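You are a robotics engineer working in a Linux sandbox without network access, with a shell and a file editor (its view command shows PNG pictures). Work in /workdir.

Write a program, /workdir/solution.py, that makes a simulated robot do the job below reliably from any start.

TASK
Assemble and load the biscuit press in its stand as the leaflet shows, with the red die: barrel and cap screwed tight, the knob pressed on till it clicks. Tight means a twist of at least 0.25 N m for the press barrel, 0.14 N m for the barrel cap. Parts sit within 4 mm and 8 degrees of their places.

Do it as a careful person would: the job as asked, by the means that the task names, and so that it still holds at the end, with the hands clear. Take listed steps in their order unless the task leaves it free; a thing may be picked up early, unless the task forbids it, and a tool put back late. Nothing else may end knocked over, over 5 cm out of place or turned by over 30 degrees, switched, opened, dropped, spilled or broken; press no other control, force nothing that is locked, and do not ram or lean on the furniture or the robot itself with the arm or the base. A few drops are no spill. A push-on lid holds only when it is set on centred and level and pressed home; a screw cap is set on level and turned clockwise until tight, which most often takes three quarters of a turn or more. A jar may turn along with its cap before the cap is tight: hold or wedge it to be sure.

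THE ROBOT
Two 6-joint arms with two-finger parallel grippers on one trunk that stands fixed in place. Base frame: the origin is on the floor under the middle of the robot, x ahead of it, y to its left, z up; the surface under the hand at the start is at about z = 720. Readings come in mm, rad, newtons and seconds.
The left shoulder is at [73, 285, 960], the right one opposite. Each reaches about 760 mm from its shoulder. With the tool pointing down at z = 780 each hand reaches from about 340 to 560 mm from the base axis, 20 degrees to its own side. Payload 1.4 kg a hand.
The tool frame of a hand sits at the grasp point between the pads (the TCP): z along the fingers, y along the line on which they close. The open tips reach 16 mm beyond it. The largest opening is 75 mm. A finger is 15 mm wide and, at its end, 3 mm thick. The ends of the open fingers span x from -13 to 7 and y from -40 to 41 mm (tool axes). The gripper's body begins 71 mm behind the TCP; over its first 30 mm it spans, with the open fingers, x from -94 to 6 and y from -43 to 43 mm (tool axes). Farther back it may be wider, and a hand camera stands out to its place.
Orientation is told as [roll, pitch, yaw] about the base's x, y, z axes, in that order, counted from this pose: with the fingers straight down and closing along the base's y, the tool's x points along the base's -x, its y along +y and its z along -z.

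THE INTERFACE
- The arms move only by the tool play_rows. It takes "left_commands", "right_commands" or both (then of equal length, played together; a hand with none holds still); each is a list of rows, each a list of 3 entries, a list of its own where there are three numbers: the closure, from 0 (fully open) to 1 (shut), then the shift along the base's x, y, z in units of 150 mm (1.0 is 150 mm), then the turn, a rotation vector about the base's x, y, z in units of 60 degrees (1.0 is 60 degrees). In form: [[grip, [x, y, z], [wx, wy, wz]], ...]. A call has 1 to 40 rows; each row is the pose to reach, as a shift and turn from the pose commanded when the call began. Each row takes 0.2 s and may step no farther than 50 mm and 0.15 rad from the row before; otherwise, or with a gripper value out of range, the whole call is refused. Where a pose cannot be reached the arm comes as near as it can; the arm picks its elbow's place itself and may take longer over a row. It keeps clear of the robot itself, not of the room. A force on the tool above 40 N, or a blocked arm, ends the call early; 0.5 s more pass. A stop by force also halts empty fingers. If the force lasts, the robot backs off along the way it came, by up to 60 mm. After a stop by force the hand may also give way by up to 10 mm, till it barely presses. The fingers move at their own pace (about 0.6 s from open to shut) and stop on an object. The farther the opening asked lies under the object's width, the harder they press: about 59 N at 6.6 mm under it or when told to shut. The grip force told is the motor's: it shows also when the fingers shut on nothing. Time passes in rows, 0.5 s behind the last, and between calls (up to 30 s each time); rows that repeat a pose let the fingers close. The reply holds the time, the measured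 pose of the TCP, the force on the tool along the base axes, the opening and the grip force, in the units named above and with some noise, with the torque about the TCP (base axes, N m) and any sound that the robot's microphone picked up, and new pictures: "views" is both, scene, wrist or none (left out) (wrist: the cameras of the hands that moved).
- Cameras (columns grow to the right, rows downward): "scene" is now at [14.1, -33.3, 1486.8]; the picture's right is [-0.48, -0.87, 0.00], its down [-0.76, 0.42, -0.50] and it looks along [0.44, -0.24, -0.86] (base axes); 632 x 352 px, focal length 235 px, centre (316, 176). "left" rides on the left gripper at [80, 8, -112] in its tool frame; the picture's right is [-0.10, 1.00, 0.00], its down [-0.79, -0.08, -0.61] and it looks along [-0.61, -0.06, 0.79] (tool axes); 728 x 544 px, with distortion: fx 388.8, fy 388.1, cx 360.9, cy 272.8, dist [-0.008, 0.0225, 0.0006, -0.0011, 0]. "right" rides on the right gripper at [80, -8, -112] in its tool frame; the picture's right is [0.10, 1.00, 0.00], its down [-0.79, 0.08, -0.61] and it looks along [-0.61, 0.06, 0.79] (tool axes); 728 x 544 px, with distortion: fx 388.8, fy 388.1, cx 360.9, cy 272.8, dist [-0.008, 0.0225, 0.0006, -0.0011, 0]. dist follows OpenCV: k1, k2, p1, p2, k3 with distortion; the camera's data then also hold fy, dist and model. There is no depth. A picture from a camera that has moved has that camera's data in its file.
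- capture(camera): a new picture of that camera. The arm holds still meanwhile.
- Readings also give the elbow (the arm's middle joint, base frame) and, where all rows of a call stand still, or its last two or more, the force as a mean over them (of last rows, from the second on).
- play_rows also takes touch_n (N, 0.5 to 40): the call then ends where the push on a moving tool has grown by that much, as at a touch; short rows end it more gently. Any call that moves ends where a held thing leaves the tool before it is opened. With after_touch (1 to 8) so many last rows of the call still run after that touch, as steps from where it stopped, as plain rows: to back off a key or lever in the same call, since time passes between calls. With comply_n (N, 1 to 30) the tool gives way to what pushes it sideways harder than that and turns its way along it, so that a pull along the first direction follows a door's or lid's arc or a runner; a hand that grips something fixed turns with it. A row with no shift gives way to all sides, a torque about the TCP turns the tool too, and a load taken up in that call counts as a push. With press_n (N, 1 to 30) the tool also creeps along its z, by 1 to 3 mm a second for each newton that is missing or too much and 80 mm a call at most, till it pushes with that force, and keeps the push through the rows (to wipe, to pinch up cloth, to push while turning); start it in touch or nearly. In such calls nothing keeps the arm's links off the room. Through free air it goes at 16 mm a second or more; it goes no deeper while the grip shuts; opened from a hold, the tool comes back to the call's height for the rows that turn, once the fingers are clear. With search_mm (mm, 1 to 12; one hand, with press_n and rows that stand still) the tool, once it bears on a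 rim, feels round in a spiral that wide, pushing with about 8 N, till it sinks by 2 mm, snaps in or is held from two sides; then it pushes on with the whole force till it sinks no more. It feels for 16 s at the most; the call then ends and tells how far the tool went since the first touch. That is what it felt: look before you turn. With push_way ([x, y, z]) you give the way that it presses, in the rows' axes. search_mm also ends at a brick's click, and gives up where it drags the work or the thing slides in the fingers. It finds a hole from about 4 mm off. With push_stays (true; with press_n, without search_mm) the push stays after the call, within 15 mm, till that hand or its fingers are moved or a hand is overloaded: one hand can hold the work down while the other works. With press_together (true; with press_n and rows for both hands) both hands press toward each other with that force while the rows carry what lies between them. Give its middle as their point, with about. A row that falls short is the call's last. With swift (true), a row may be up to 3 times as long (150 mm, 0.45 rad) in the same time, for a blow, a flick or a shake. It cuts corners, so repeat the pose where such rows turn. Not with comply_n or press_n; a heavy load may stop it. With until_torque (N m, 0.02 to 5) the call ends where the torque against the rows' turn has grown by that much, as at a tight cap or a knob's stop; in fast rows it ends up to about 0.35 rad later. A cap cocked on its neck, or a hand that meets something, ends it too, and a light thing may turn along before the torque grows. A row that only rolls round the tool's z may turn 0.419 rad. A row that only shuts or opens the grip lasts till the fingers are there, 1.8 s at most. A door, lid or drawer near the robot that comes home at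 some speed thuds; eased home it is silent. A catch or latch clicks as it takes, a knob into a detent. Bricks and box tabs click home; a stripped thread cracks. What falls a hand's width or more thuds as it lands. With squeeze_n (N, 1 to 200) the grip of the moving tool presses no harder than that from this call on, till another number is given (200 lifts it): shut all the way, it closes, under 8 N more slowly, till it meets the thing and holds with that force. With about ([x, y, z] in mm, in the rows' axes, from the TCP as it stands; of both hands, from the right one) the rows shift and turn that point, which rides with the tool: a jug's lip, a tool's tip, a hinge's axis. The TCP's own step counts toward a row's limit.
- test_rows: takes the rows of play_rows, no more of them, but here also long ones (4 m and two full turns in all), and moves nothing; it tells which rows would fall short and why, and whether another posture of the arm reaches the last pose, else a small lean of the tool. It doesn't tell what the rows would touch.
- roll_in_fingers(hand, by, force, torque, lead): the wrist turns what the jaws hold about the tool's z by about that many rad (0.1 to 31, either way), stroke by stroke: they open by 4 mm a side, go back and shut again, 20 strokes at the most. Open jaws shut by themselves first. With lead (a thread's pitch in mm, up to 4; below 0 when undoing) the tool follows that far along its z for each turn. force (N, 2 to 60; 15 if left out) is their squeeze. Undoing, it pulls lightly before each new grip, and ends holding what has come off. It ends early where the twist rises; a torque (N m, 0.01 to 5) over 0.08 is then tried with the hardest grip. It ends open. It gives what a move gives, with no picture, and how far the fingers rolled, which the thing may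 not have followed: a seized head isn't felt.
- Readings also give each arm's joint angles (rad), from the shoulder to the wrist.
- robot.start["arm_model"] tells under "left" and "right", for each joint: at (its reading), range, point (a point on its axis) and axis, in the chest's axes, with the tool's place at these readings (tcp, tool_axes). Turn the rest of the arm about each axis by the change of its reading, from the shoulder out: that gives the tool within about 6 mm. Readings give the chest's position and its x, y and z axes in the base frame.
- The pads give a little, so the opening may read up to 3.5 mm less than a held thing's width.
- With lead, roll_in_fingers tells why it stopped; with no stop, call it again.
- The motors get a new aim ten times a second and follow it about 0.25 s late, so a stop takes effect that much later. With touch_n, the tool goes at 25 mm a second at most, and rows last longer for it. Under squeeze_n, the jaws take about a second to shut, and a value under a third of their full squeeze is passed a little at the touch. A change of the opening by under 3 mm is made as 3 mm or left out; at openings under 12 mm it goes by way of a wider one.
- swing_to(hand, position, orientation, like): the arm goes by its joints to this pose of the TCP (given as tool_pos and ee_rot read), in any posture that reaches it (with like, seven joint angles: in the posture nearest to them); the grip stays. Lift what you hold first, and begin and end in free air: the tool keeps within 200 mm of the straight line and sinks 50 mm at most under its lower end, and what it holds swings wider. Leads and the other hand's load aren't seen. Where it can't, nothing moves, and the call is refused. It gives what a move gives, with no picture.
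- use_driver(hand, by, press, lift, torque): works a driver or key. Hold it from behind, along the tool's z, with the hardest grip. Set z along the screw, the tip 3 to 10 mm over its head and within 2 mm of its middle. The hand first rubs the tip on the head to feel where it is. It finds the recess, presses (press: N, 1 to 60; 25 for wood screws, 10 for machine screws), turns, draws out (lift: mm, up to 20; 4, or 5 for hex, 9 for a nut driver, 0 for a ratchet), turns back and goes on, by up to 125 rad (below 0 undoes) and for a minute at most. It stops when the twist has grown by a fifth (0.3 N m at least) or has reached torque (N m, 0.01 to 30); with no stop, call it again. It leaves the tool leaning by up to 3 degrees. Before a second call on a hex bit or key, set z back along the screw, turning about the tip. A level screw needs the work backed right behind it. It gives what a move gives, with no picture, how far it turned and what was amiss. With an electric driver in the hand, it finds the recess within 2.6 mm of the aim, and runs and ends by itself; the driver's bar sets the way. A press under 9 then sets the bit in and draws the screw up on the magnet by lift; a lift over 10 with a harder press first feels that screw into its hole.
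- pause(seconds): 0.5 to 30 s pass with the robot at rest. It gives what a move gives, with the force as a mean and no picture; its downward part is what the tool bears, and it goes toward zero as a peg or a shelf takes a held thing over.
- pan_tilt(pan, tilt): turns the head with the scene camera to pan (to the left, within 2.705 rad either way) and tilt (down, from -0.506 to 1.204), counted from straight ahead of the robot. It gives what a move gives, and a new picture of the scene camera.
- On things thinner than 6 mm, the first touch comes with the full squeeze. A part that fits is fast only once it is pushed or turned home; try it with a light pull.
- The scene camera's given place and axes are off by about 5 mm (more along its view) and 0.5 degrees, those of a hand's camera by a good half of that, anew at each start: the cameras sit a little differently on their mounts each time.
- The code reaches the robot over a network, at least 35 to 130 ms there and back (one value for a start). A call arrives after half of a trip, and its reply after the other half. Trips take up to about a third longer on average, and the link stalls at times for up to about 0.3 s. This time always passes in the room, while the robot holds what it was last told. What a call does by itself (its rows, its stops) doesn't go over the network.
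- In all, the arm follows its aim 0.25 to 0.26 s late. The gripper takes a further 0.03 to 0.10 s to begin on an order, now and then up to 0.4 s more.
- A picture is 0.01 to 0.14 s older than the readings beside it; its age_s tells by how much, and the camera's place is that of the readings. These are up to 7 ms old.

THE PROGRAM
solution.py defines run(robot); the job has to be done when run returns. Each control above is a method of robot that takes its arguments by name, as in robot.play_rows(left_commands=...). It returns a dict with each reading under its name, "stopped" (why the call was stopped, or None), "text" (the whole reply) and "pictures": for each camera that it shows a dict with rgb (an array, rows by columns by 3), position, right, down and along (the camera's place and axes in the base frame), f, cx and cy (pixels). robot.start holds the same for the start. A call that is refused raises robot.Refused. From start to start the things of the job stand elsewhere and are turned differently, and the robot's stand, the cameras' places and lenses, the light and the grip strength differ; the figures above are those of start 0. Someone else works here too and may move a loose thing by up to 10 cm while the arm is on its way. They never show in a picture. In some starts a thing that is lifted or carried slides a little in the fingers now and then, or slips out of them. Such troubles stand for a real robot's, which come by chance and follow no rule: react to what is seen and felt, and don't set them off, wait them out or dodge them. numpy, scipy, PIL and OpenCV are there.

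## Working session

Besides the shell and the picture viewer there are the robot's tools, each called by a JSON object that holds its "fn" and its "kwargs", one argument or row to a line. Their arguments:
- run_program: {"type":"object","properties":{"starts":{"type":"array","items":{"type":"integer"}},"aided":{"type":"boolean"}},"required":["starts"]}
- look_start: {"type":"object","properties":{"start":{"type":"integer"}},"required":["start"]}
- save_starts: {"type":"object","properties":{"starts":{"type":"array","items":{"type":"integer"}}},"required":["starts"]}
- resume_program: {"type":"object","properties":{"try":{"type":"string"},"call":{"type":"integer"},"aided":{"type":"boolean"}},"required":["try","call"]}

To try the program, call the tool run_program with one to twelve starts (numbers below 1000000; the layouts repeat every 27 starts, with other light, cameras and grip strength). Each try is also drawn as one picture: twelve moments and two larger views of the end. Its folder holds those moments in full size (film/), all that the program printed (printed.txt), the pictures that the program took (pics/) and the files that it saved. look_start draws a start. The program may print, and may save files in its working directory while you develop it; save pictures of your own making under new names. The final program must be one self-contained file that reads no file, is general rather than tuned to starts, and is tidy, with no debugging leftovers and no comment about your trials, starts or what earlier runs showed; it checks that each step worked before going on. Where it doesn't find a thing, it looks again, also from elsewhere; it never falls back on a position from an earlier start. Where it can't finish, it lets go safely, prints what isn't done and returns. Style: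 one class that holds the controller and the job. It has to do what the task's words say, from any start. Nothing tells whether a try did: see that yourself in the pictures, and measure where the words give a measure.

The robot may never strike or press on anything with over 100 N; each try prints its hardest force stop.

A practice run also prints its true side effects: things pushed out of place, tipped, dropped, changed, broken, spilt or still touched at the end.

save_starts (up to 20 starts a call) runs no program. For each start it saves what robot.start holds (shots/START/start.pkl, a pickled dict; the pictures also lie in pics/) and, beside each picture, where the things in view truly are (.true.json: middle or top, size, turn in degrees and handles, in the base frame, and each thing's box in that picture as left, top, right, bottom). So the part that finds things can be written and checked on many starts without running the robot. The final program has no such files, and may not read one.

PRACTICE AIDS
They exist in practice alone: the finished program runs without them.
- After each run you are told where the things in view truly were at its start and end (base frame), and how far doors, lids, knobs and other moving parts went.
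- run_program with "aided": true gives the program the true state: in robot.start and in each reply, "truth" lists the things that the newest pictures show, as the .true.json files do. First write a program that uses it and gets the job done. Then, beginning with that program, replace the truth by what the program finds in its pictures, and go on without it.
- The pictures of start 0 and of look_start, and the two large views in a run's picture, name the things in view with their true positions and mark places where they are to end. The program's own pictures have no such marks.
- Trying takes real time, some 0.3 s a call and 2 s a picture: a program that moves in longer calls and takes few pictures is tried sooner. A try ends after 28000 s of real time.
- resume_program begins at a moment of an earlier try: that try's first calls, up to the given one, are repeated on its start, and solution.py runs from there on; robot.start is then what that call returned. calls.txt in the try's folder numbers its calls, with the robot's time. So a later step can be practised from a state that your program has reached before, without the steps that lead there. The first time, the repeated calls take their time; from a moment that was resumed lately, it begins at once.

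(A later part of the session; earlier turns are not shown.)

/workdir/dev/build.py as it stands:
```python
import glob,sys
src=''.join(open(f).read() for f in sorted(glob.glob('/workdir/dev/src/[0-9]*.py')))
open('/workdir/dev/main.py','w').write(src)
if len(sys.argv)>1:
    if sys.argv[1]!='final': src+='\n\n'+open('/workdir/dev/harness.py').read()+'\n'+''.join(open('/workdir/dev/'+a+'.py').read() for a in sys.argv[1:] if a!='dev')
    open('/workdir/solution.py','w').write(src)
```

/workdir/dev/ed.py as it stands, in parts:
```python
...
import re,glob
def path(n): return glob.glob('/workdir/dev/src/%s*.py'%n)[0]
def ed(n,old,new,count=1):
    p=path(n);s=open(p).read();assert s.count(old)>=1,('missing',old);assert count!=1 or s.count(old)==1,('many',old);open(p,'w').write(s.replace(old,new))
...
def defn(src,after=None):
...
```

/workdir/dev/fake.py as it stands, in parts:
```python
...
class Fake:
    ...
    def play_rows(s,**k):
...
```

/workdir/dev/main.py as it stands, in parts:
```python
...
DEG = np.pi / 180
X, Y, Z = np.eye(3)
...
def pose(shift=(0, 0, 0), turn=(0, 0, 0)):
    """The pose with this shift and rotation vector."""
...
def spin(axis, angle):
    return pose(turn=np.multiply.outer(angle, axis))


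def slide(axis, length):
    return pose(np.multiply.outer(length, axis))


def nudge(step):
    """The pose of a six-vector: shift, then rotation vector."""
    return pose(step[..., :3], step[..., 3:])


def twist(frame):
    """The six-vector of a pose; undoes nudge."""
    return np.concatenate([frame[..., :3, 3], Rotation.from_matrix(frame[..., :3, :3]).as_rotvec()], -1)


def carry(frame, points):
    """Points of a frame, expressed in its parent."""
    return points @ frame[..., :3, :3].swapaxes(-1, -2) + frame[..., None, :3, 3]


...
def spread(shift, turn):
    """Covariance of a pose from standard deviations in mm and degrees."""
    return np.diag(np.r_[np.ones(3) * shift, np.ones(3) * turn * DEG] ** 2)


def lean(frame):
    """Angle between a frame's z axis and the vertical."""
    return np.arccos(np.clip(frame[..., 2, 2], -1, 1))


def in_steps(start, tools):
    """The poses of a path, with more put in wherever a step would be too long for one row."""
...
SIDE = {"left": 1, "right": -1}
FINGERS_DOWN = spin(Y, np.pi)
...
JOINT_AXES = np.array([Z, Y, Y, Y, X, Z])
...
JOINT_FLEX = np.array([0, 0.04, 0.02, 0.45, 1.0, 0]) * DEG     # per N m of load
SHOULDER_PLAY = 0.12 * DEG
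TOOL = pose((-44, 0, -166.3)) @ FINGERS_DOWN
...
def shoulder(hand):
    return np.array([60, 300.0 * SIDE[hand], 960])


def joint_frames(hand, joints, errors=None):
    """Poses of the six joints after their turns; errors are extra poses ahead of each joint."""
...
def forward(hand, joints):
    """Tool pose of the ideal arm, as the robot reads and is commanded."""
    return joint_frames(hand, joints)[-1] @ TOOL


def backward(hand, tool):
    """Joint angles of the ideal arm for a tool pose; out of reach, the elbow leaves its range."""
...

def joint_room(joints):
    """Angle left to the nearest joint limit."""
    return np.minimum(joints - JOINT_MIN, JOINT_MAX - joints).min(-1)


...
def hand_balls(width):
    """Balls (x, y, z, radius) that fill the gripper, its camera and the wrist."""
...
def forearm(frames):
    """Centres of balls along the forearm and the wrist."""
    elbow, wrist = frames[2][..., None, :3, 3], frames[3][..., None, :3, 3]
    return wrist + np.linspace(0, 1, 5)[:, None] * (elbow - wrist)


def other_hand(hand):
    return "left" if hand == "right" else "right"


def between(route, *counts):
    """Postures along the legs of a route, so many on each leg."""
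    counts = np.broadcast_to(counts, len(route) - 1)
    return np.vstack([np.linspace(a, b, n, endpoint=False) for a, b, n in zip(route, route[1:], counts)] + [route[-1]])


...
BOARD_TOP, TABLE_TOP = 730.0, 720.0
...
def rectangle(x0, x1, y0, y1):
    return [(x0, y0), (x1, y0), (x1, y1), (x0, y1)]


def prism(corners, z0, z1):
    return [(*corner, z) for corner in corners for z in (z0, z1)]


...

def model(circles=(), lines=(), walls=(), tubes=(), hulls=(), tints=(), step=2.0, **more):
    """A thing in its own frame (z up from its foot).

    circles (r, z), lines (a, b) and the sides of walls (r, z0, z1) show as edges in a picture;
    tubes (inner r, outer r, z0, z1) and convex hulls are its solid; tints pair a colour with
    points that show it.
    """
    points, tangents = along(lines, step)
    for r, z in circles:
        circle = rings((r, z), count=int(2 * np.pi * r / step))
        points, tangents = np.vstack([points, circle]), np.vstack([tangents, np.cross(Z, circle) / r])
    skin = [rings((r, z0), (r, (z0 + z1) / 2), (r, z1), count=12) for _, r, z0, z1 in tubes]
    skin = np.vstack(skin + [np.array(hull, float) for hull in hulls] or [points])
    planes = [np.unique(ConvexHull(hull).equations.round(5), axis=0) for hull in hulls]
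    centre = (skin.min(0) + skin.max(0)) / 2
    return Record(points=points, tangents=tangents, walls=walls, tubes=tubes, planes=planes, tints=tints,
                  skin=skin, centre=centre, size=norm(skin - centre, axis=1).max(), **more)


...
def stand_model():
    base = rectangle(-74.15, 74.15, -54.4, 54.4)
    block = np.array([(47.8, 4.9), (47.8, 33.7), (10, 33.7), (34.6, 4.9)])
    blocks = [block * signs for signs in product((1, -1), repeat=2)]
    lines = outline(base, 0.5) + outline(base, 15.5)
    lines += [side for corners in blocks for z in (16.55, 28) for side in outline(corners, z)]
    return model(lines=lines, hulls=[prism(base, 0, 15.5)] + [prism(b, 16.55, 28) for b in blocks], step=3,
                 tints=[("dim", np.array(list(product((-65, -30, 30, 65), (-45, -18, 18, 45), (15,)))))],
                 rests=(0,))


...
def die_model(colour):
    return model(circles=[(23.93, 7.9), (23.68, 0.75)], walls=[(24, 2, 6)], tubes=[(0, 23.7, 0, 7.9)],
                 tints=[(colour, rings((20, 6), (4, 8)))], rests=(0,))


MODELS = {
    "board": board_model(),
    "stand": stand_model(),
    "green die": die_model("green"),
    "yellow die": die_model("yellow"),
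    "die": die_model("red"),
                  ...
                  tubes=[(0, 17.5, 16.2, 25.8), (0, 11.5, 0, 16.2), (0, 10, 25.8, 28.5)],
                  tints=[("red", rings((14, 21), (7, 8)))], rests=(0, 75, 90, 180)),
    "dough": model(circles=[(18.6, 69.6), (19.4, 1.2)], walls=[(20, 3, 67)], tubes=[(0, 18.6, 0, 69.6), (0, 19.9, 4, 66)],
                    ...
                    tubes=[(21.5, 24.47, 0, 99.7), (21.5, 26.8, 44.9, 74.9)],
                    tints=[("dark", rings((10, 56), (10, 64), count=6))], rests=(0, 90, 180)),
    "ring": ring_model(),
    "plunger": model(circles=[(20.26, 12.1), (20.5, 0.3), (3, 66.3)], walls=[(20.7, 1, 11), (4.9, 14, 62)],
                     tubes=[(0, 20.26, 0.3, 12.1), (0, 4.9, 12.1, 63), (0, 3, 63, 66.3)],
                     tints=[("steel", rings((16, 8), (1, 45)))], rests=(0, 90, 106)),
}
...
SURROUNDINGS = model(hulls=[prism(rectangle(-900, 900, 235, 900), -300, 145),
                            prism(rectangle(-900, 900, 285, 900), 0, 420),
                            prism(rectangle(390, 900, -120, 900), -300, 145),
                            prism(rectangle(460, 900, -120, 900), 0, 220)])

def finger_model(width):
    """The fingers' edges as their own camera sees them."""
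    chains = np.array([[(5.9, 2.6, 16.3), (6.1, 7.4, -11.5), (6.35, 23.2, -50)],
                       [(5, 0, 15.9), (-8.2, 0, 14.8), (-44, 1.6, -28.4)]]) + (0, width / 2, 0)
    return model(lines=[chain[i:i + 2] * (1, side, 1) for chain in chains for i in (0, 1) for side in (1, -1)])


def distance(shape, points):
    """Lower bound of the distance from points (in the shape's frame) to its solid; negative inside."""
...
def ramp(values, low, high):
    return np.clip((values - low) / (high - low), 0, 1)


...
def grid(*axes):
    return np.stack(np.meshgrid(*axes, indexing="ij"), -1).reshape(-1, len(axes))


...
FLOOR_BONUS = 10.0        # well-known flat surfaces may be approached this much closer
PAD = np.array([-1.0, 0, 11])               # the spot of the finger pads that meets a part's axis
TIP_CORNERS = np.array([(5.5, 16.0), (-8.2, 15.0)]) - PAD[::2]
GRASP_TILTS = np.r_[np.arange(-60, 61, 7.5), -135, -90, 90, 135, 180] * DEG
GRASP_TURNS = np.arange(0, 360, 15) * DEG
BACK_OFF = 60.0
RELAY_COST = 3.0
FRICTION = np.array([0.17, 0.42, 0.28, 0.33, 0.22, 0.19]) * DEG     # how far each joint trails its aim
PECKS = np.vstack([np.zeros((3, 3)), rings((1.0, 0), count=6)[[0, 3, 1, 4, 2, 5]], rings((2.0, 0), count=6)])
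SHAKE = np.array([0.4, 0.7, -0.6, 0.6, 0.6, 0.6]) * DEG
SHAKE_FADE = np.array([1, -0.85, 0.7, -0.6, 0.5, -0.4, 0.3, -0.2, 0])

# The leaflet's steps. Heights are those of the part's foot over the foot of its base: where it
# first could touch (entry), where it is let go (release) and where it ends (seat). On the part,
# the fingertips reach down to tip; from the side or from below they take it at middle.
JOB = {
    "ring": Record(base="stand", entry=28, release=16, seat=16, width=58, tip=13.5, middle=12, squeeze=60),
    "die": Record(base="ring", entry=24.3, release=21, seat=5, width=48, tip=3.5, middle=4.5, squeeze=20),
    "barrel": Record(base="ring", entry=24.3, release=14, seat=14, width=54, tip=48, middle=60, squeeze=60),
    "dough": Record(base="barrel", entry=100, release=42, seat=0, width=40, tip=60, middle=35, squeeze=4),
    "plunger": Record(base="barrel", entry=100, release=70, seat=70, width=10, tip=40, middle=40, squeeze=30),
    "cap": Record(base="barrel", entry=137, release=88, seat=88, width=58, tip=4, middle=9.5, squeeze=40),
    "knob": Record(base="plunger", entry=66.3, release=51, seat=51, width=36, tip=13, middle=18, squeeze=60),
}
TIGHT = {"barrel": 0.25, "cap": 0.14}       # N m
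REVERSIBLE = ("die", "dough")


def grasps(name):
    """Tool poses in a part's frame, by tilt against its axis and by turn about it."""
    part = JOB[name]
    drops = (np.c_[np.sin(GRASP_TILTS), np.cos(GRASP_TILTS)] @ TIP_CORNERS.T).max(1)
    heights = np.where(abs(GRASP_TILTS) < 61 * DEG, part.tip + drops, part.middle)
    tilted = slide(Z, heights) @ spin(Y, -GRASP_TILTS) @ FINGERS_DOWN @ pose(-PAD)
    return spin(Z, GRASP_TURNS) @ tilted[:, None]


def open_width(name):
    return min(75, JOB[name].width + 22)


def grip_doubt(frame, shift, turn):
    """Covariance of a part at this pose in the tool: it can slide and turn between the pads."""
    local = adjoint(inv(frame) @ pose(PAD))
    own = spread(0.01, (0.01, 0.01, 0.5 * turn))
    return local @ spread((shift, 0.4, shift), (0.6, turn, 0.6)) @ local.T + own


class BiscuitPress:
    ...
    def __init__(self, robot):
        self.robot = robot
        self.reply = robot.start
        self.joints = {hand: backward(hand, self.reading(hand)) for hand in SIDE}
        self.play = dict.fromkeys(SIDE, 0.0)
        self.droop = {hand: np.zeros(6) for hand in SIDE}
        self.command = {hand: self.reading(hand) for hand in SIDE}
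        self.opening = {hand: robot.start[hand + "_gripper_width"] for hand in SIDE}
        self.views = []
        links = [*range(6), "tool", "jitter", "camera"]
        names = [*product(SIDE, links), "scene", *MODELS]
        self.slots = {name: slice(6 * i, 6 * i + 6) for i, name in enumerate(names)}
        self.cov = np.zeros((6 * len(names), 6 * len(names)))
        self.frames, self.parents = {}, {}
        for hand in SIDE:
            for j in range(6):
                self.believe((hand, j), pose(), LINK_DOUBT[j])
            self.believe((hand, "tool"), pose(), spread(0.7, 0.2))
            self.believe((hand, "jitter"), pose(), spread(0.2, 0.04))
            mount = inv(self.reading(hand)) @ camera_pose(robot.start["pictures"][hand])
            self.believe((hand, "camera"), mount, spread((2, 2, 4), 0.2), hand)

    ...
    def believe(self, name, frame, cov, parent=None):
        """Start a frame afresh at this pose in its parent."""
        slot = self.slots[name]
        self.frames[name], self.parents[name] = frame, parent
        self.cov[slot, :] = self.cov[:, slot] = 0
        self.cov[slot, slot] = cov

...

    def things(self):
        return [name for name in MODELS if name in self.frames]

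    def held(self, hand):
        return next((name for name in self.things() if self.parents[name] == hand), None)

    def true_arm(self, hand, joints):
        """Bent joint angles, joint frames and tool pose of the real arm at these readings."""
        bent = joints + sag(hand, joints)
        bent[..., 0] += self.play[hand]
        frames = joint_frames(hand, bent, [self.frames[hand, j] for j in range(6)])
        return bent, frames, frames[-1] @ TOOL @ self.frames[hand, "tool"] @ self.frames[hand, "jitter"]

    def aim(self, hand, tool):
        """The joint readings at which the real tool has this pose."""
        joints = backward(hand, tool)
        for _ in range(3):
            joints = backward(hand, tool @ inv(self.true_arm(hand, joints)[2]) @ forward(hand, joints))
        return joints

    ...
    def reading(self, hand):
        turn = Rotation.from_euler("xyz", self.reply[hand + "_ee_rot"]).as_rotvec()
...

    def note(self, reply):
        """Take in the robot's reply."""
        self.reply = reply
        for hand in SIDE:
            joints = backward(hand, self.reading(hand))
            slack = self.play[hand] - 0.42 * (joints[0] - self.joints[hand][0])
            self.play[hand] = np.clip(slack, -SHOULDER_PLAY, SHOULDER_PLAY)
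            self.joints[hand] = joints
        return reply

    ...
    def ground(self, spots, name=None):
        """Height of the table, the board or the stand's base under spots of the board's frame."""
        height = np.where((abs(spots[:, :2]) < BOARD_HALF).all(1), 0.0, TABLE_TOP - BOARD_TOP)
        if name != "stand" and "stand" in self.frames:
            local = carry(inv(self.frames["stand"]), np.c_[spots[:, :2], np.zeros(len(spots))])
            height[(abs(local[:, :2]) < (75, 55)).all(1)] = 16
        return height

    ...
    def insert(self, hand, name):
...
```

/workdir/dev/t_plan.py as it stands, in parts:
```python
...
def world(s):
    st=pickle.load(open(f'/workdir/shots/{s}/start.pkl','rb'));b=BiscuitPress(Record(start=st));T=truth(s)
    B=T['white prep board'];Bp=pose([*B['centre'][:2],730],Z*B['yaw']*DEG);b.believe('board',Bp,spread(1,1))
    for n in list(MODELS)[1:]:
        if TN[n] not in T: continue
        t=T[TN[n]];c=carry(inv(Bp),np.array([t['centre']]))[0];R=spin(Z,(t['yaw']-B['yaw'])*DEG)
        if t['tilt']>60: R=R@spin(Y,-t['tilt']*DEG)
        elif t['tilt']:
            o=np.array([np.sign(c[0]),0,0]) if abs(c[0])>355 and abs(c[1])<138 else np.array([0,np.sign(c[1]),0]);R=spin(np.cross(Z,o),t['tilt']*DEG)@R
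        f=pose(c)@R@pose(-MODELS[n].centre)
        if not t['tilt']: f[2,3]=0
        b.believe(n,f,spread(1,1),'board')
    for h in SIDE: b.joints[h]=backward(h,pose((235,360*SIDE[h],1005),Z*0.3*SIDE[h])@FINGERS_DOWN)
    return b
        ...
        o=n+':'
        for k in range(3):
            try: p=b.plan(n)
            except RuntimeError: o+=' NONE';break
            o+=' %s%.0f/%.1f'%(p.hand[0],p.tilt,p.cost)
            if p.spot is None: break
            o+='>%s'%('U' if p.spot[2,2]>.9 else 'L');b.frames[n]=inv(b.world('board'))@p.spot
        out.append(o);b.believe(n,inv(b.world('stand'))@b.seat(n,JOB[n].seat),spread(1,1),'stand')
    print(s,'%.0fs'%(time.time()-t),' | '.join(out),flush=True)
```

```bash
cd /workdir/dev
python - <<'E'
from ed import *
# ---------- geometry
defn('''
def jacobian(hand, joints, point):
    """Per joint: how its turn moves a point of the tool (m) and turns the tool."""
    frames = np.array(joint_frames(hand, joints))
    axes = (frames[:, :3, :3] @ JOINT_AXES[:, :, None])[:, :, 0]
    return np.c_[np.cross(axes, point - frames[:, :3, 3]) / 1000, axes]
''',after='joint_room')
ed(1,'''SHOULDER_PLAY =''','''JOINT_GIVE = 1 / np.array([80, 80, 80, 10, 10, 10])             # of the motors, per N m
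JOINT_FRICTION = np.array([0.17, 0.42, 0.28, 0.33, 0.22, 0.19]) * DEG     # how far a joint trails its aim
SHOULDER_PLAY =''')
ed(4,'''FRICTION = np.array([0.17, 0.42, 0.28, 0.33, 0.22, 0.19]) * DEG     # how far each joint trails its aim
''','')
ed(2,'''

def finger_model''','''
# The robot's own table and, round the z axis, the foot of an arm.
TRUNK = model(hulls=[prism(rectangle(-200, 165, -445, 445), 760, 866)])
ARM_FOOT = model(tubes=[(0, 62, -100, 52)], circles=[(62, 0)])


def finger_model''')
# ---------- job table
s=open(path(4)).read();a=s.index('# The leaflet');b=s.index('def open_width')
s=s[:a]+'''# The leaflet's steps. Heights are those of the part's foot over the foot of its base: where it
# could meet a rim (entries), where it is let go (release), where it then lies (rest) and where it
# ends (seat). On the part, the fingertips reach down to tip, and from the side they take it at one
# of its middles. Gripped with its squeeze (N), it is as wide as its width.
JOB = {
    "ring": Record(base="stand", entries=[28], release=15, rest=16, seat=16,
                   tip=13.5, middles=[12], squeeze=60, width=57),
    "die": Record(base="ring", entries=[24.3], release=20.5, rest=5, seat=5,
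                  tip=3.5, middles=[4.5], squeeze=20, width=46.5),
    "barrel": Record(base="ring", entries=[24.3], release=18, rest=20.5, seat=12.5,
                     tip=48, middles=[60, 30, 88], squeeze=60, width=52),
    "dough": Record(base="barrel", entries=[100], release=46, rest=0, seat=0,
                    tip=60, middles=[35], squeeze=4, width=36),
    "plunger": Record(base="barrel", entries=[100], release=70, rest=70, seat=70,
                      tip=40, middles=[40], squeeze=40, width=9),
    "cap": Record(base="barrel", entries=[120, 100], release=93, rest=95.5, seat=88,
                  tip=4, middles=[9.5], squeeze=40, width=57),
    "knob": Record(base="plunger", entries=[66.3], release=55, rest=54, seat=54,
                   tip=13, middles=[20], squeeze=60, width=34.5),
}
TIGHT = {"barrel": 0.25, "cap": 0.14}       # N m
REVERSIBLE = ("die", "dough")


def grasps(name):
    """Tool poses in a part's frame. Rows: from above at each tilt, then from the side and below;
    columns: turns about the part's axis."""
    part = JOB[name]
    drops = (np.c_[np.sin(TOP_TILTS), np.cos(TOP_TILTS)] @ TIP_CORNERS.T).max(1)
    tilts, heights = np.vstack([np.c_[TOP_TILTS, part.tip + drops], grid(SIDE_TILTS, part.middles)]).T
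    tilted = slide(Z, heights) @ spin(Y, -tilts) @ FINGERS_DOWN @ pose(-PAD)
    return spin(Z, GRASP_TURNS) @ tilted[:, None]


'''+s[b:];open(path(4),'w').write(s)
ed(4,'''GRASP_TILTS = np.r_[np.arange(-60, 61, 7.5), -135, -90, 90, 135, 180] * DEG''','''TOP_TILTS = np.arange(-60, 61, 7.5) * DEG
SIDE_TILTS = np.array([-135, -112, -90, -75, 75, 90, 112, 135, 180]) * DEG''')
ed(4,'''min(75, JOB[name].width + 22)''','''min(75, JOB[name].width + 25)''')
ed(4,'''        self.views = []
''','''        self.adrift = set()         # hands whose commanded pose is known only roughly
        self.lost = set()           # things that are not where they were last seen
        self.slack = 0.0            # how much closer than usual the hands may come to other things
        self.views, self.sounds = [], []
''')
ed(4,'''        self.frames[name], self.parents[name] = frame, parent
''','''        self.frames[name], self.parents[name] = frame, parent
        self.lost.discard(name)
''')
defn('''
    def things(self):
        """The things whose places are known."""
        return [name for name in MODELS if name in self.frames and not self.lost & {name, self.parents[name]}]
''')
ed(4,'''        self.reply = reply
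        for hand''','''        self.reply = reply
        if reply.get("heard"):
            self.sounds.append(reply["heard"])
        for hand''')
E
cat > src/6_motion.py <<'E'
    # ------------------------------------------------------------ moving

    def clearance(self, hand, joints, width, ignore=()):
        """For each posture: the least gap between the hand, its load and its forearm, and anything else."""
        _, frames, tools = self.true_arm(hand, joints)
        balls, load = hand_balls(width), self.held(hand)
        if load and load not in ignore:
            skin = carry(self.frames[load], MODELS[load].skin)
            balls = np.vstack([balls, np.c_[skin, np.zeros(len(skin))]])
        points = np.concatenate([carry(tools, balls[:, :3]), forearm(frames)], 1)
        radii = np.r_[balls[:, 3], np.full(points.shape[1] - len(balls), 40)]
        gaps = (points[..., 2] - radii).min(1) - TABLE_TOP + FLOOR_BONUS
        _, frames, tool = self.true_arm(other_hand(hand), self.joints[other_hand(hand)])
        far = np.vstack([forearm(frames), carry(tool, np.array([(0, 0, -25), (-44, 0, -100), (60, 0, -115)]))])
        gaps = np.minimum(gaps, norm(points[:, ::4, None] - far, axis=-1).min((1, 2)) - 100)
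        solids = [(MODELS[name], self.world(name), FLOOR_BONUS if name == "board" else self.slack)
                  for name in self.things() if name not in ignore and self.parents[name] not in SIDE]
        if "board" in self.frames:
            solids.append((SURROUNDINGS, self.world("board"), FLOOR_BONUS + self.slack))
        for shape, frame, bonus in solids:
            near = norm(tools[:, :3, 3] - frame[:3, 3], axis=1) < shape.size + 330
            local = carry(inv(frame), points[near])
            gaps[near] = np.minimum(gaps[near], (distance(shape, local) - radii).min(1) + bonus)
        near = points[..., 0].min(1) < 250
        read = carry(forward(hand, joints[near]), balls[:, :3])
        own = np.minimum(distance(TRUNK, read), distance(ARM_FOOT, read - shoulder(hand)))
        gaps[near] = np.minimum(gaps[near], (own - balls[:, 3]).min(1))
        return gaps

    def strain(self, hand, tools, width, wanted, ignore=()):
        """Cost of tool poses: it grows near joint limits and obstacles, and is infinite beyond them."""
        flat = tools.reshape(-1, 4, 4)
        cost = np.full(len(flat), np.inf)
        tried = np.flatnonzero(joint_room(backward(hand, flat)) > -0.15)
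        if len(tried):
            joints = self.aim(hand, flat[tried])
            room = joint_room(joints)
            gaps = self.clearance(hand, joints, width, ignore)
            soft = ramp(room, 0.25, 0.03) + 2 * ramp(gaps, wanted, wanted / 4) + ramp(joints[:, 2], 0.9, 0.35)
            cost[tried] = np.where((room > 0.03) & (gaps > wanted / 4), soft, np.inf)
        return cost.reshape(tools.shape[:-2])

    def send(self, hand, tools, **options):
        """Play commanded poses as rows. Falling short, or a stop that is no twist, raises InterruptedError."""
        closure = float(np.clip(1 - self.opening[hand] / 75, 0, 1))
        tools = in_steps(self.command[hand], tools)
        for first in range(0, len(tools), 40):
            start, chunk = self.command[hand], tools[first:first + 40]
            shifts = (chunk[:, :3, 3] - start[:3, 3]) / 150
            turns = twist(chunk @ inv(start))[:, 3:] / (60 * DEG)
            rows = [[closure, shift, turn] for shift, turn in zip(shifts.tolist(), turns.tolist())]
            reply = self.note(self.robot.play_rows(**{hand + "_commands": rows}, **options))
            self.command[hand] = chunk[-1]
            trouble = reply["stopped"] or next((key for key in reply if "out of reach" in key), None)
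            if trouble:
                self.command[hand] = self.reading(hand)
                self.adrift.add(hand)
                if "until_torque" not in options or "torque" not in trouble:
                    raise InterruptedError(trouble)
                break
        return reply

    def follow(self, hand, route, pace=1.0):
        """Move through postures, easing in and out."""
        dense = between(route, 30)
        steps = twist(inv(forward(hand, dense[:-1])) @ forward(hand, dense[1:]))
        lengths = np.maximum(norm(steps[:, :3], axis=1) / 42, norm(steps[:, 3:], axis=1) / 0.135) / pace
        clock = np.r_[0, np.cumsum(lengths)]
        phase = np.linspace(0, 1, int(1.5 * clock[-1]) + 3)[1:]
        times = clock[-1] * phase**2 * (3 - 2 * phase)
        self.send(hand, forward(hand, np.stack([np.interp(times, clock, column) for column in dense.T], -1)))

    def raised(self, hand, joints, lift):
        """A posture that holds the tool higher, leaning it outward as far as the reach requires."""
        tool = forward(hand, joints)
        sideways = np.cross(spin(Z, joints[0])[:3, 0], Z)
        tools = pose(tool[:3, 3] + lift * Z) @ spin(sideways, np.arange(0, 41, 5) * DEG) @ pose(-tool[:3, 3]) @ tool
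        options = backward(hand, tools)
        fine = joint_room(options) > min(0.02, joint_room(joints) - 0.001)
        return options[fine.argmax()] if fine.any() else joints

    def lift(self, hand, height):
        start = backward(hand, self.command[hand])
        self.follow(hand, np.array([start, self.raised(hand, start, height)]), 0.4)

    def travel(self, hand, goal):
        """Go to a tool pose by the lowest route that stays clear of everything."""
        start, end = backward(hand, self.command[hand]), self.aim(hand, goal)
        rise = forward(hand, end)[2, 3] - self.command[hand][2, 3]
        width = max(self.reply[hand + "_gripper_width"], self.opening[hand])
        routes = []
        for lift, level in product((0, 15, 35, 60, 100, 150, 210), (0, 1)):
            route = np.array([start, self.raised(hand, start, lift + level * max(rise, 0)),
                              self.raised(hand, end, lift + level * max(-rise, 0)), end])
            path = between(route, 6, 30, 6)
            gaps, spots = self.clearance(hand, path, width), forward(hand, path)[:, :3, 3]
            allowed = [gaps[i] - 2 + 0.15 * norm(spots - spots[i], axis=1) for i in (0, -1)]
            routes.append(((np.minimum(np.minimum(*allowed), 25) - gaps).max(), route))
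            if routes[-1][0] <= 0:
                break
        self.follow(hand, min(routes, key=lambda pair: pair[0])[1], 0.7 if self.held(hand) else 1.0)
        if hand in self.adrift:
            self.pin(hand)

    def pin(self, hand):
        """In free air, give the hand's pose outright, so that the commanded pose is known exactly."""
        tool = self.command[hand]
        angles = Rotation.from_matrix((tool @ FINGERS_DOWN)[:3, :3]).as_euler("xyz")
        try:
            self.note(self.robot.swing_to(hand=hand, position=tool[:3, 3].tolist(), orientation=angles.tolist(),
                                          like=self.reply[hand + "_joint angles"]))
            self.adrift.discard(hand)
        except self.robot.Refused:
            pass

    def steer(self, hand, tools, **options):
        """Move the real tool from the first of these poses through the rest, leading each joint by its friction."""
        joints = self.aim(hand, tools)
        lead = JOINT_FRICTION * np.clip(np.diff(joints, axis=0) / (0.12 * DEG), -1, 1)
        return self.send(hand, forward(hand, joints[1:] + lead + self.droop[hand]), **options)

    def glide(self, hand, goal, step=8.0, **options):
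        """Move the tool straight to a pose."""
        start = self.world(hand)
        move = twist(inv(start) @ goal)
        count = int(max(norm(move[:3]) / step, norm(move[3:]) / 0.08)) + 1
        self.steer(hand, start @ nudge(np.outer(np.arange(count + 1) / count, move)), **options)

    def settle(self, hand, goal, point, tolerance, tries=4):
        """Bring a point of the tool to rest where the goal pose has it, shaking off the joints' friction."""
        joints = self.aim(hand, goal)
        for _ in range(tries):
            self.send(hand, forward(hand, joints + self.droop[hand] + np.outer(SHAKE_FADE, SHAKE)))
            self.play[hand] *= 0.5
            self.droop[hand] = np.clip(self.droop[hand] + 0.6 * (joints - self.joints[hand]), -1.3 * DEG, 1.3 * DEG)
            miss = (carry(self.world(hand), point[None]) - carry(goal, point[None]))[0]
            if norm(miss * (1, 1, 0.4)) < tolerance:
                return

    def bear(self, hand, goal, force=0.0, torque=0.0):
        """Hold a pose while pushing straight down (N) and twisting clockwise (N m) at the pads."""
        joints = self.aim(hand, goal)
        torques = jacobian(hand, joints, carry(forward(hand, joints), PAD[None])[0]) @ np.r_[-force * Z, -torque * Z]
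        route = [backward(hand, self.command[hand]), joints + self.droop[hand] + torques * (JOINT_GIVE + JOINT_FLEX)]
        return self.send(hand, forward(hand, between(route, 4)[[1, 2, 3, 4, 4]]))

    def grip(self, hand, opening, **options):
        self.opening[hand] = opening
        return self.send(hand, self.command[hand][None], **options)[hand + "_gripper_width"]

    def park(self, hand):
        goal = pose((275, 370 * SIDE[hand], 1005), Z * 0.3 * SIDE[hand]) @ FINGERS_DOWN
        if norm(self.world(hand)[:3, 3] - goal[:3, 3]) > 40:
            self.travel(hand, goal)

E
cat > src/7_planning.py <<'E'
    # ------------------------------------------------------------ planning

    def seat(self, name, height):
        """An upright pose on the axis of a part's base, at this height over the base's foot."""
        frame = self.world("stand")
        frame[:3, 3] = carry(self.world(JOB[name].base), height * Z[None])[0]
        return frame

    def pick_costs(self, hand, name, frame, ignore=()):
        """Cost of each grasp of a part at this pose, and of its approach."""
        tools, opening = frame @ grasps(name), open_width(name)
        steep = lean(tools @ FINGERS_DOWN) < 80 * DEG
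        cost = np.full(steep.shape, np.inf)
        cost[steep] = self.strain(hand, tools[steep], opening, 16, ignore)
        fine = np.isfinite(cost)
        cost[fine] += 0.5 * self.strain(hand, tools[fine] @ slide(Z, -BACK_OFF), opening, 16, ignore)
        return cost + 1.5 * lean(tools @ FINGERS_DOWN)

    def seat_costs(self, hand, name, holds):
        """Cost of fitting a part with these tool poses in its frame."""
        part = JOB[name]
        cost = sum(self.strain(hand, self.seat(name, height) @ holds, open_width(name), 16, [name]) / 2
                   for height in (part.release + 8, part.entries[0] + HOVER))
        heading = np.arctan2(*(self.seat(name, 0)[:3, 3] - shoulder(hand))[1::-1])
        return cost + 0.3 * ((self.seat(name, 0) @ holds)[..., :3, 0] @ spin(Z, heading)[:3, 0] + 1)

    def finish_costs(self, hand, name):
        """For each grasp: the least cost of fitting the part when it is held so."""
        holds, count = grasps(name), len(TOP_TILTS)
        cost = np.full(holds.shape[:2], np.inf)
        cost[:count] = self.seat_costs(hand, name, holds[:count]) + 1.5 * abs(TOP_TILTS - 0.15)[:, None]
        if name == "ring":
            return np.minimum(cost, np.roll(cost, len(GRASP_TURNS) // 2, 1))
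        return np.broadcast_to(cost.min(1, keepdims=True), cost.shape)

    def free_spots(self, name):
        """Places of the board, in its frame, where a part can be put down between the others."""
        spots = grid(np.arange(-300, 301, 30.0), np.arange(-90, 91, 30.0), [10])
        points = carry(self.world("board"), spots)
        gaps = np.min([distance(MODELS[other], carry(inv(self.world(other)), points))
                       for other in self.things() if other not in (name, "board")], 0)
        order = np.argsort(norm(points[:, :2] - (370, 0.5 * self.world("stand")[1, 3]), axis=1) - 2 * gaps.clip(0, 80))
        spots, chosen = spots[order][gaps[order] > MODELS[name].size * 0.6 + 22] * (1, 1, 0), []
        while len(spots) and len(chosen) < 14:
            chosen.append(spots[0])
            spots = spots[norm(spots - spots[0], axis=1) > 50]
        return chosen

    def rest_poses(self, name):
        """World poses at which a part can be put down: upright, then on its side if it is not upright now."""
        shape, spots = MODELS[name], self.free_spots(name)
        yaws = (0, 60, 120) if name == "ring" else (0,)
        poses = [pose(spot, Z * yaw * DEG) for spot, yaw in product(spots, yaws)]
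        for spot, yaw in product(spots[:5], range(0, 360, 45)) if self.world(name)[2, 2] < 0.5 else ():
            turn = spin(Z, yaw * DEG) @ spin(Y, shape.side * DEG) @ pose(-shape.centre)
            poses.append(pose(spot - carry(turn, shape.skin)[:, 2].min() * Z) @ turn)
        return [self.world("board") @ frame for frame in poses]

    def routes(self, name, finish):
        """Ways to go on with a part in hand, as (place to put it down or None, costs per hand and grasp)."""
        ways = [(None, finish)]
        yield ways[0]
        for spot in self.rest_poses(name):
            there = {hand: self.pick_costs(hand, name, spot, [name]) for hand in SIDE}
            upright = spot[2, 2] > 0.9
            onward = min((there[hand] + costs[hand]).min() for hand in SIDE for _, costs in ways[:1 if upright else None])
            if upright and name != "ring":
                there = {hand: cost.min(1, keepdims=True) for hand, cost in there.items()}
            way = spot, {hand: cost + onward + RELAY_COST for hand, cost in there.items()}
            ways += [way] * int(upright)
            yield way

    def plan(self, name):
        """Choose the hand and the grasp, and a place to put the part down if no grasp serves at once."""
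        frames = [self.world(name)] + [self.world(name) @ pose(2 * MODELS[name].centre, np.pi * X)] * (name in REVERSIBLE)
        if name != "ring":
            frames = [frame @ spin(Z, np.arctan2(frame[2, 1], frame[2, 0])) for frame in frames]
        best = Record(cost=np.inf)
        for self.slack in (0.0, 4.0, 9.0):
            finish = {hand: self.finish_costs(hand, name) for hand in SIDE}
            picks = [(hand, frame, self.pick_costs(hand, name, frame)) for hand, frame in product(SIDE, frames)]
            floor = min(cost.min() for *_, cost in picks) + min(cost.min() for cost in finish.values()) + RELAY_COST
            for spot, onward in self.routes(name, finish):
                for hand, frame, cost in picks:
                    cost = cost + onward[hand]
                    index = np.unravel_index(cost.argmin(), cost.shape)
                    if cost[index] < best.cost:
                        best = Record(hand=hand, frame=frame, grasp=grasps(name)[index], cost=cost[index], spot=spot)
                if best.cost <= floor:
                    break
            if np.isfinite(best.cost):
                return best
        raise RuntimeError(f"the {name} is out of reach")

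    def plan_stroke(self, name):
        """The hand, and its poses in the frame of a screwed part, for the best clockwise stroke."""
        holds = spin(Z, -STROKE_STEP * np.arange(72)) @ grasps(name)[:len(TOP_TILTS), :1]
        options = []
        for hand in SIDE:
            cost = sum(self.strain(hand, self.seat(name, height) @ holds, open_width(name), 16, [name]) / 2
                       for height in (JOB[name].seat, JOB[name].rest + 10))
            gain = 4.5 - cost - abs(TOP_TILTS - 0.15)[:, None]
            totals = np.cumsum([np.roll(gain, -i, 1) for i in range(40)], 0)
            count, row, first = np.unravel_index(totals.argmax(), totals.shape)
            options.append((totals.max(), hand, np.roll(holds[row], -first, 0)[:count + 1]))
        _, hand, stroke = max(options, key=lambda option: option[0])
        if len(stroke) < 4:
            raise RuntimeError(f"there is no room to turn the {name}")
        return hand, stroke

E
python - <<'E'
import sys;sys.path.insert(0,'/workdir/dev')
from ed import *
ed(4,'''RELAY_COST =''','''HOVER = 30.0
STROKE_STEP = 5 * DEG
RELAY_COST =''')
ed(2,'''def model(circles=(), lines=(), walls=(), tubes=(), hulls=(), tints=(), step=2.0, **more):''','''def model(circles=(), lines=(), walls=(), tubes=(), hulls=(), tints=(), step=2.0, rests=(0,), side=90):''')
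ed(2,'''    points that show it.
''','''    points that show it. Its axis may lean by any of its rests (degrees, the usual one first), and
    leans by side when it lies.
''')
ed(2,'''size=norm(skin - centre, axis=1).max(), **more)''','''size=norm(skin - centre, axis=1).max(), rests=rests, side=side)''')
ed(2,''',
                 rests=(0,))''',''')''')
ed(2,''', rests=(0,))''',''')''')
ed(2,'''rests=(0, 75, 90, 180))''','''rests=(0, 70, 90, 180), side=70)''')
ed(2,'''rests=(0, 90, 106))''','''rests=(0, 106), side=106)''')
ed(2,'''count=6))], rests=(0, 90, 180)),
    "ring"''','''count=6))], rests=(90, 0, 180)),
    "ring"''')
ed(5,'''if name != "stand" and "stand" in self.frames:''','''if name != "stand" and "stand" in self.things():''')
E
sed -i "s/p.tilt,p.cost/(lambda g:np.arctan2(-g[2,0],-g[2,2])\/DEG)(p.grasp),p.cost/; s/(235,360/(275,370/; s/for k in range(3)/for k in range(4)/" t_plan.py
python - <<'E'
s=open('/workdir/dev/t_plan.py').read()
s=s.replace("if p.spot is None: break","if b.slack: o+='s%d'%b.slack\n            if p.spot is None: break")
s=s.replace("        out.append(o);b.believe","        b.slack=0;b.believe(n,inv(b.world('stand'))@b.seat(n,JOB[n].seat),spread(1,1),'stand')\n        if n in TIGHT: h,st=b.plan_stroke(n);o+=' [%s%.0f:%d]'%(h[0],lean(st[0]@FINGERS_DOWN)/DEG,5*len(st)-5)\n        out.append(o);b.believe")
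s=s.replace("o=n+':'","o=n[:2]+':'")
open('/workdir/dev/t_plan.py','w').write(s)
E
cd /workdir/dev && export OMP_NUM_THREADS=1 OPENBLAS_NUM_THREADS=1 && python build.py && (python t_plan.py 'range(0,14)' > /tmp/p1.txt 2>&1 & python t_plan.py 'range(14,27)' > /tmp/p2.txt 2>&1; wait; cat /tmp/p1.txt /tmp/p2.txt)
```

```text
0 12s ri: r8/2.1 | di: r0/1.7 | ba: NONE [r8:195] | do: r15/1.6 | pl: r8/1.0 | ca: r60/4.1 [r8:195] | kn: r8/1.1
1 6s ri: r8/2.1 | di: l8/1.6 | ba: l75/7.3>U r8/1.4 [l8:195] | do: l8/1.4 | pl: r8/0.9 | ca: r-52/4.3 [r8:195] | kn: r8/0.9
2 5s ri: l0/2.6 | di: l15/1.9 | ba: r-60/7.6>U l15/1.8 [l15:175] | do: l23/2.2 | pl: r53/3.6 | ca: l45/4.0 [l30:150] | kn: l45/4.3
3 2s ri: r8/2.1 | di: l23/2.3 | ba: r-60/3.8 [r8:195] | do: r8/1.4 | pl: r8/0.9 | ca: r8/1.7 [r8:195] | kn: r15/1.2
4 2s ri: l8/2.1 | di: l38/2.5 | ba: l60/3.3 [l8:195] | do: r15/1.6 | pl: r-30/2.3 | ca: r8/1.7 [r8:195] | kn: r8/1.2
5 2s ri: r38/3.4 | di: l8/1.7 | ba: r53/3.7 [l8:195] | do: r23/2.0 | pl: r15/1.5 | ca: l15/2.2 [l15:195] | kn: r23/1.6
6 2s ri: r30/3.4 | di: r30/2.7 | ba: r53/3.2 [r45:105] | do: r45/3.2 | pl: r38/2.7 | ca: r38/3.4 [r60:120] | kn: r38/2.9
7 2s ri: l30/3.2 | di: l30/2.7 | ba: l53/3.8 [l53:130] | do: r45/3.6 | pl: r45/3.1 | ca: r45/3.8 [l60:130] | kn: l38/2.5
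8 2s ri: l8/2.1 | di: r15/1.7 | ba: l-60/4.0 [l8:195] | do: l15/2.0 | pl: r8/1.0 | ca: r8/1.7 [l8:195] | kn: r8/1.1
9 13s ri: l8/2.1 | di: l8/1.6 | ba: r75/9.0s9>U r0/1.4 [l8:195] | do: r8/1.3 | pl: r8/0.9 | ca: r0/1.7 [r8:195] | kn: r0/0.9
10 4s ri: l8/2.1 | di: l8/1.6 | ba: r-45/3.5 [l8:195] | do: r-60/5.3 | pl: r8/0.9 | ca: l23/2.5 [r8:195] | kn: r8/0.9
11 2s ri: l8/2.2 | di: r8/1.6 | ba: r-60/3.9 [r8:195] | do: r23/2.2 | pl: r15/1.2 | ca: r15/2.1 [r8:195] | kn: r15/1.2
12 2s ri: r0/2.3 | di: r8/1.6 | ba: r-60/3.9 [r8:195] | do: r8/1.3 | pl: r8/0.9 | ca: r23/2.2 [r8:195] | kn: r8/0.9
13 5s ri: l8/2.1 | di: l8/1.6 | ba: r-60/5.5 [l8:195] | do: r8/1.3 | pl: r8/0.9 | ca: l23/2.5 [r7:195] | kn: r8/0.9
14 2s ri: l30/3.2 | di: l8/1.6 | ba: l60/3.7 [l8:195] | do: r45/3.2 | pl: r45/2.9 | ca: r38/3.5 [l8:195] | kn: l15/1.4
15 3s ri: l8/2.1 | di: l-15/2.4 | ba: l60/3.2 [l7:195] | do: l8/1.4 | pl: r-37/3.9s4 | ca: l38/3.3 [l8:195] | kn: l23/1.9
16 5s ri: r15/2.5 | di: r15/2.0 | ba: r60/4.9 [r23:160] | do: r30/2.4 | pl: r23/1.8 | ca: r30/2.7 [r38:150] | kn: r23/1.9
17 2s ri: l8/2.1 | di: l8/1.6 | ba: l-60/3.8 [l8:195] | do: l-45/5.2 | pl: r38/2.5 | ca: l15/2.1 [l15:195] | kn: r38/2.6
18 11s ri: l23/2.9 | di: l23/2.4 | ba: NONE [r8:195] | do: r15/1.8 | pl: r23/1.9 | ca: r15/2.1 [r8:195] | kn: r15/1.3
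19 4s ri: l8/2.1 | di: l8/1.6 | ba: l-45/4.1 [l8:195] | do: l23/2.0 | pl: NONE | ca: r38/3.3 [l8:195] | kn: l38/2.5
20 5s ri: r15/2.4 | di: r23/2.9 | ba: l60/5.8 [r23:165] | do: r30/2.4 | pl: r23/1.8 | ca: r23/2.5 [r30:145] | kn: r23/1.9
21 2s ri: l23/2.8 | di: l15/2.3 | ba: r60/3.7 [l30:145] | do: l30/2.4 | pl: r38/2.7 | ca: l23/2.7 [l38:145] | kn: r45/2.9
22 5s ri: l8/2.2 | di: l8/1.7 | ba: r-60/5.6 [l15:195] | do: l23/2.0 | pl: r38/2.5 | ca: l45/3.4 [l15:185] | kn: NONE
23 2s ri: r-30/4.2 | di: l30/2.7 | ba: r-37/3.8 [r8:195] | do: r15/1.6 | pl: r-7/1.8 | ca: r8/1.8 [r8:195] | kn: r15/1.2
24 2s ri: l23/2.8 | di: r8/1.6 | ba: l38/3.1 [r8:195] | do: r23/2.0 | pl: r15/1.2 | ca: r15/2.1 [r8:195] | kn: r15/1.2
25 5s ri: r15/2.4 | di: r38/3.3 | ba: l-45/6.8>U r15/1.7 [r15:195] | do: r23/2.1 | pl: r23/1.6 | ca: r23/2.5 [r23:160] | kn: r23/1.7
26 2s ri: r15/2.4 | di: r30/2.7 | ba: l60/3.3 [r15:180] | do: r30/2.4 | pl: r23/1.7 | ca: r23/2.5 [r30:155] | kn: r23/1.7
```

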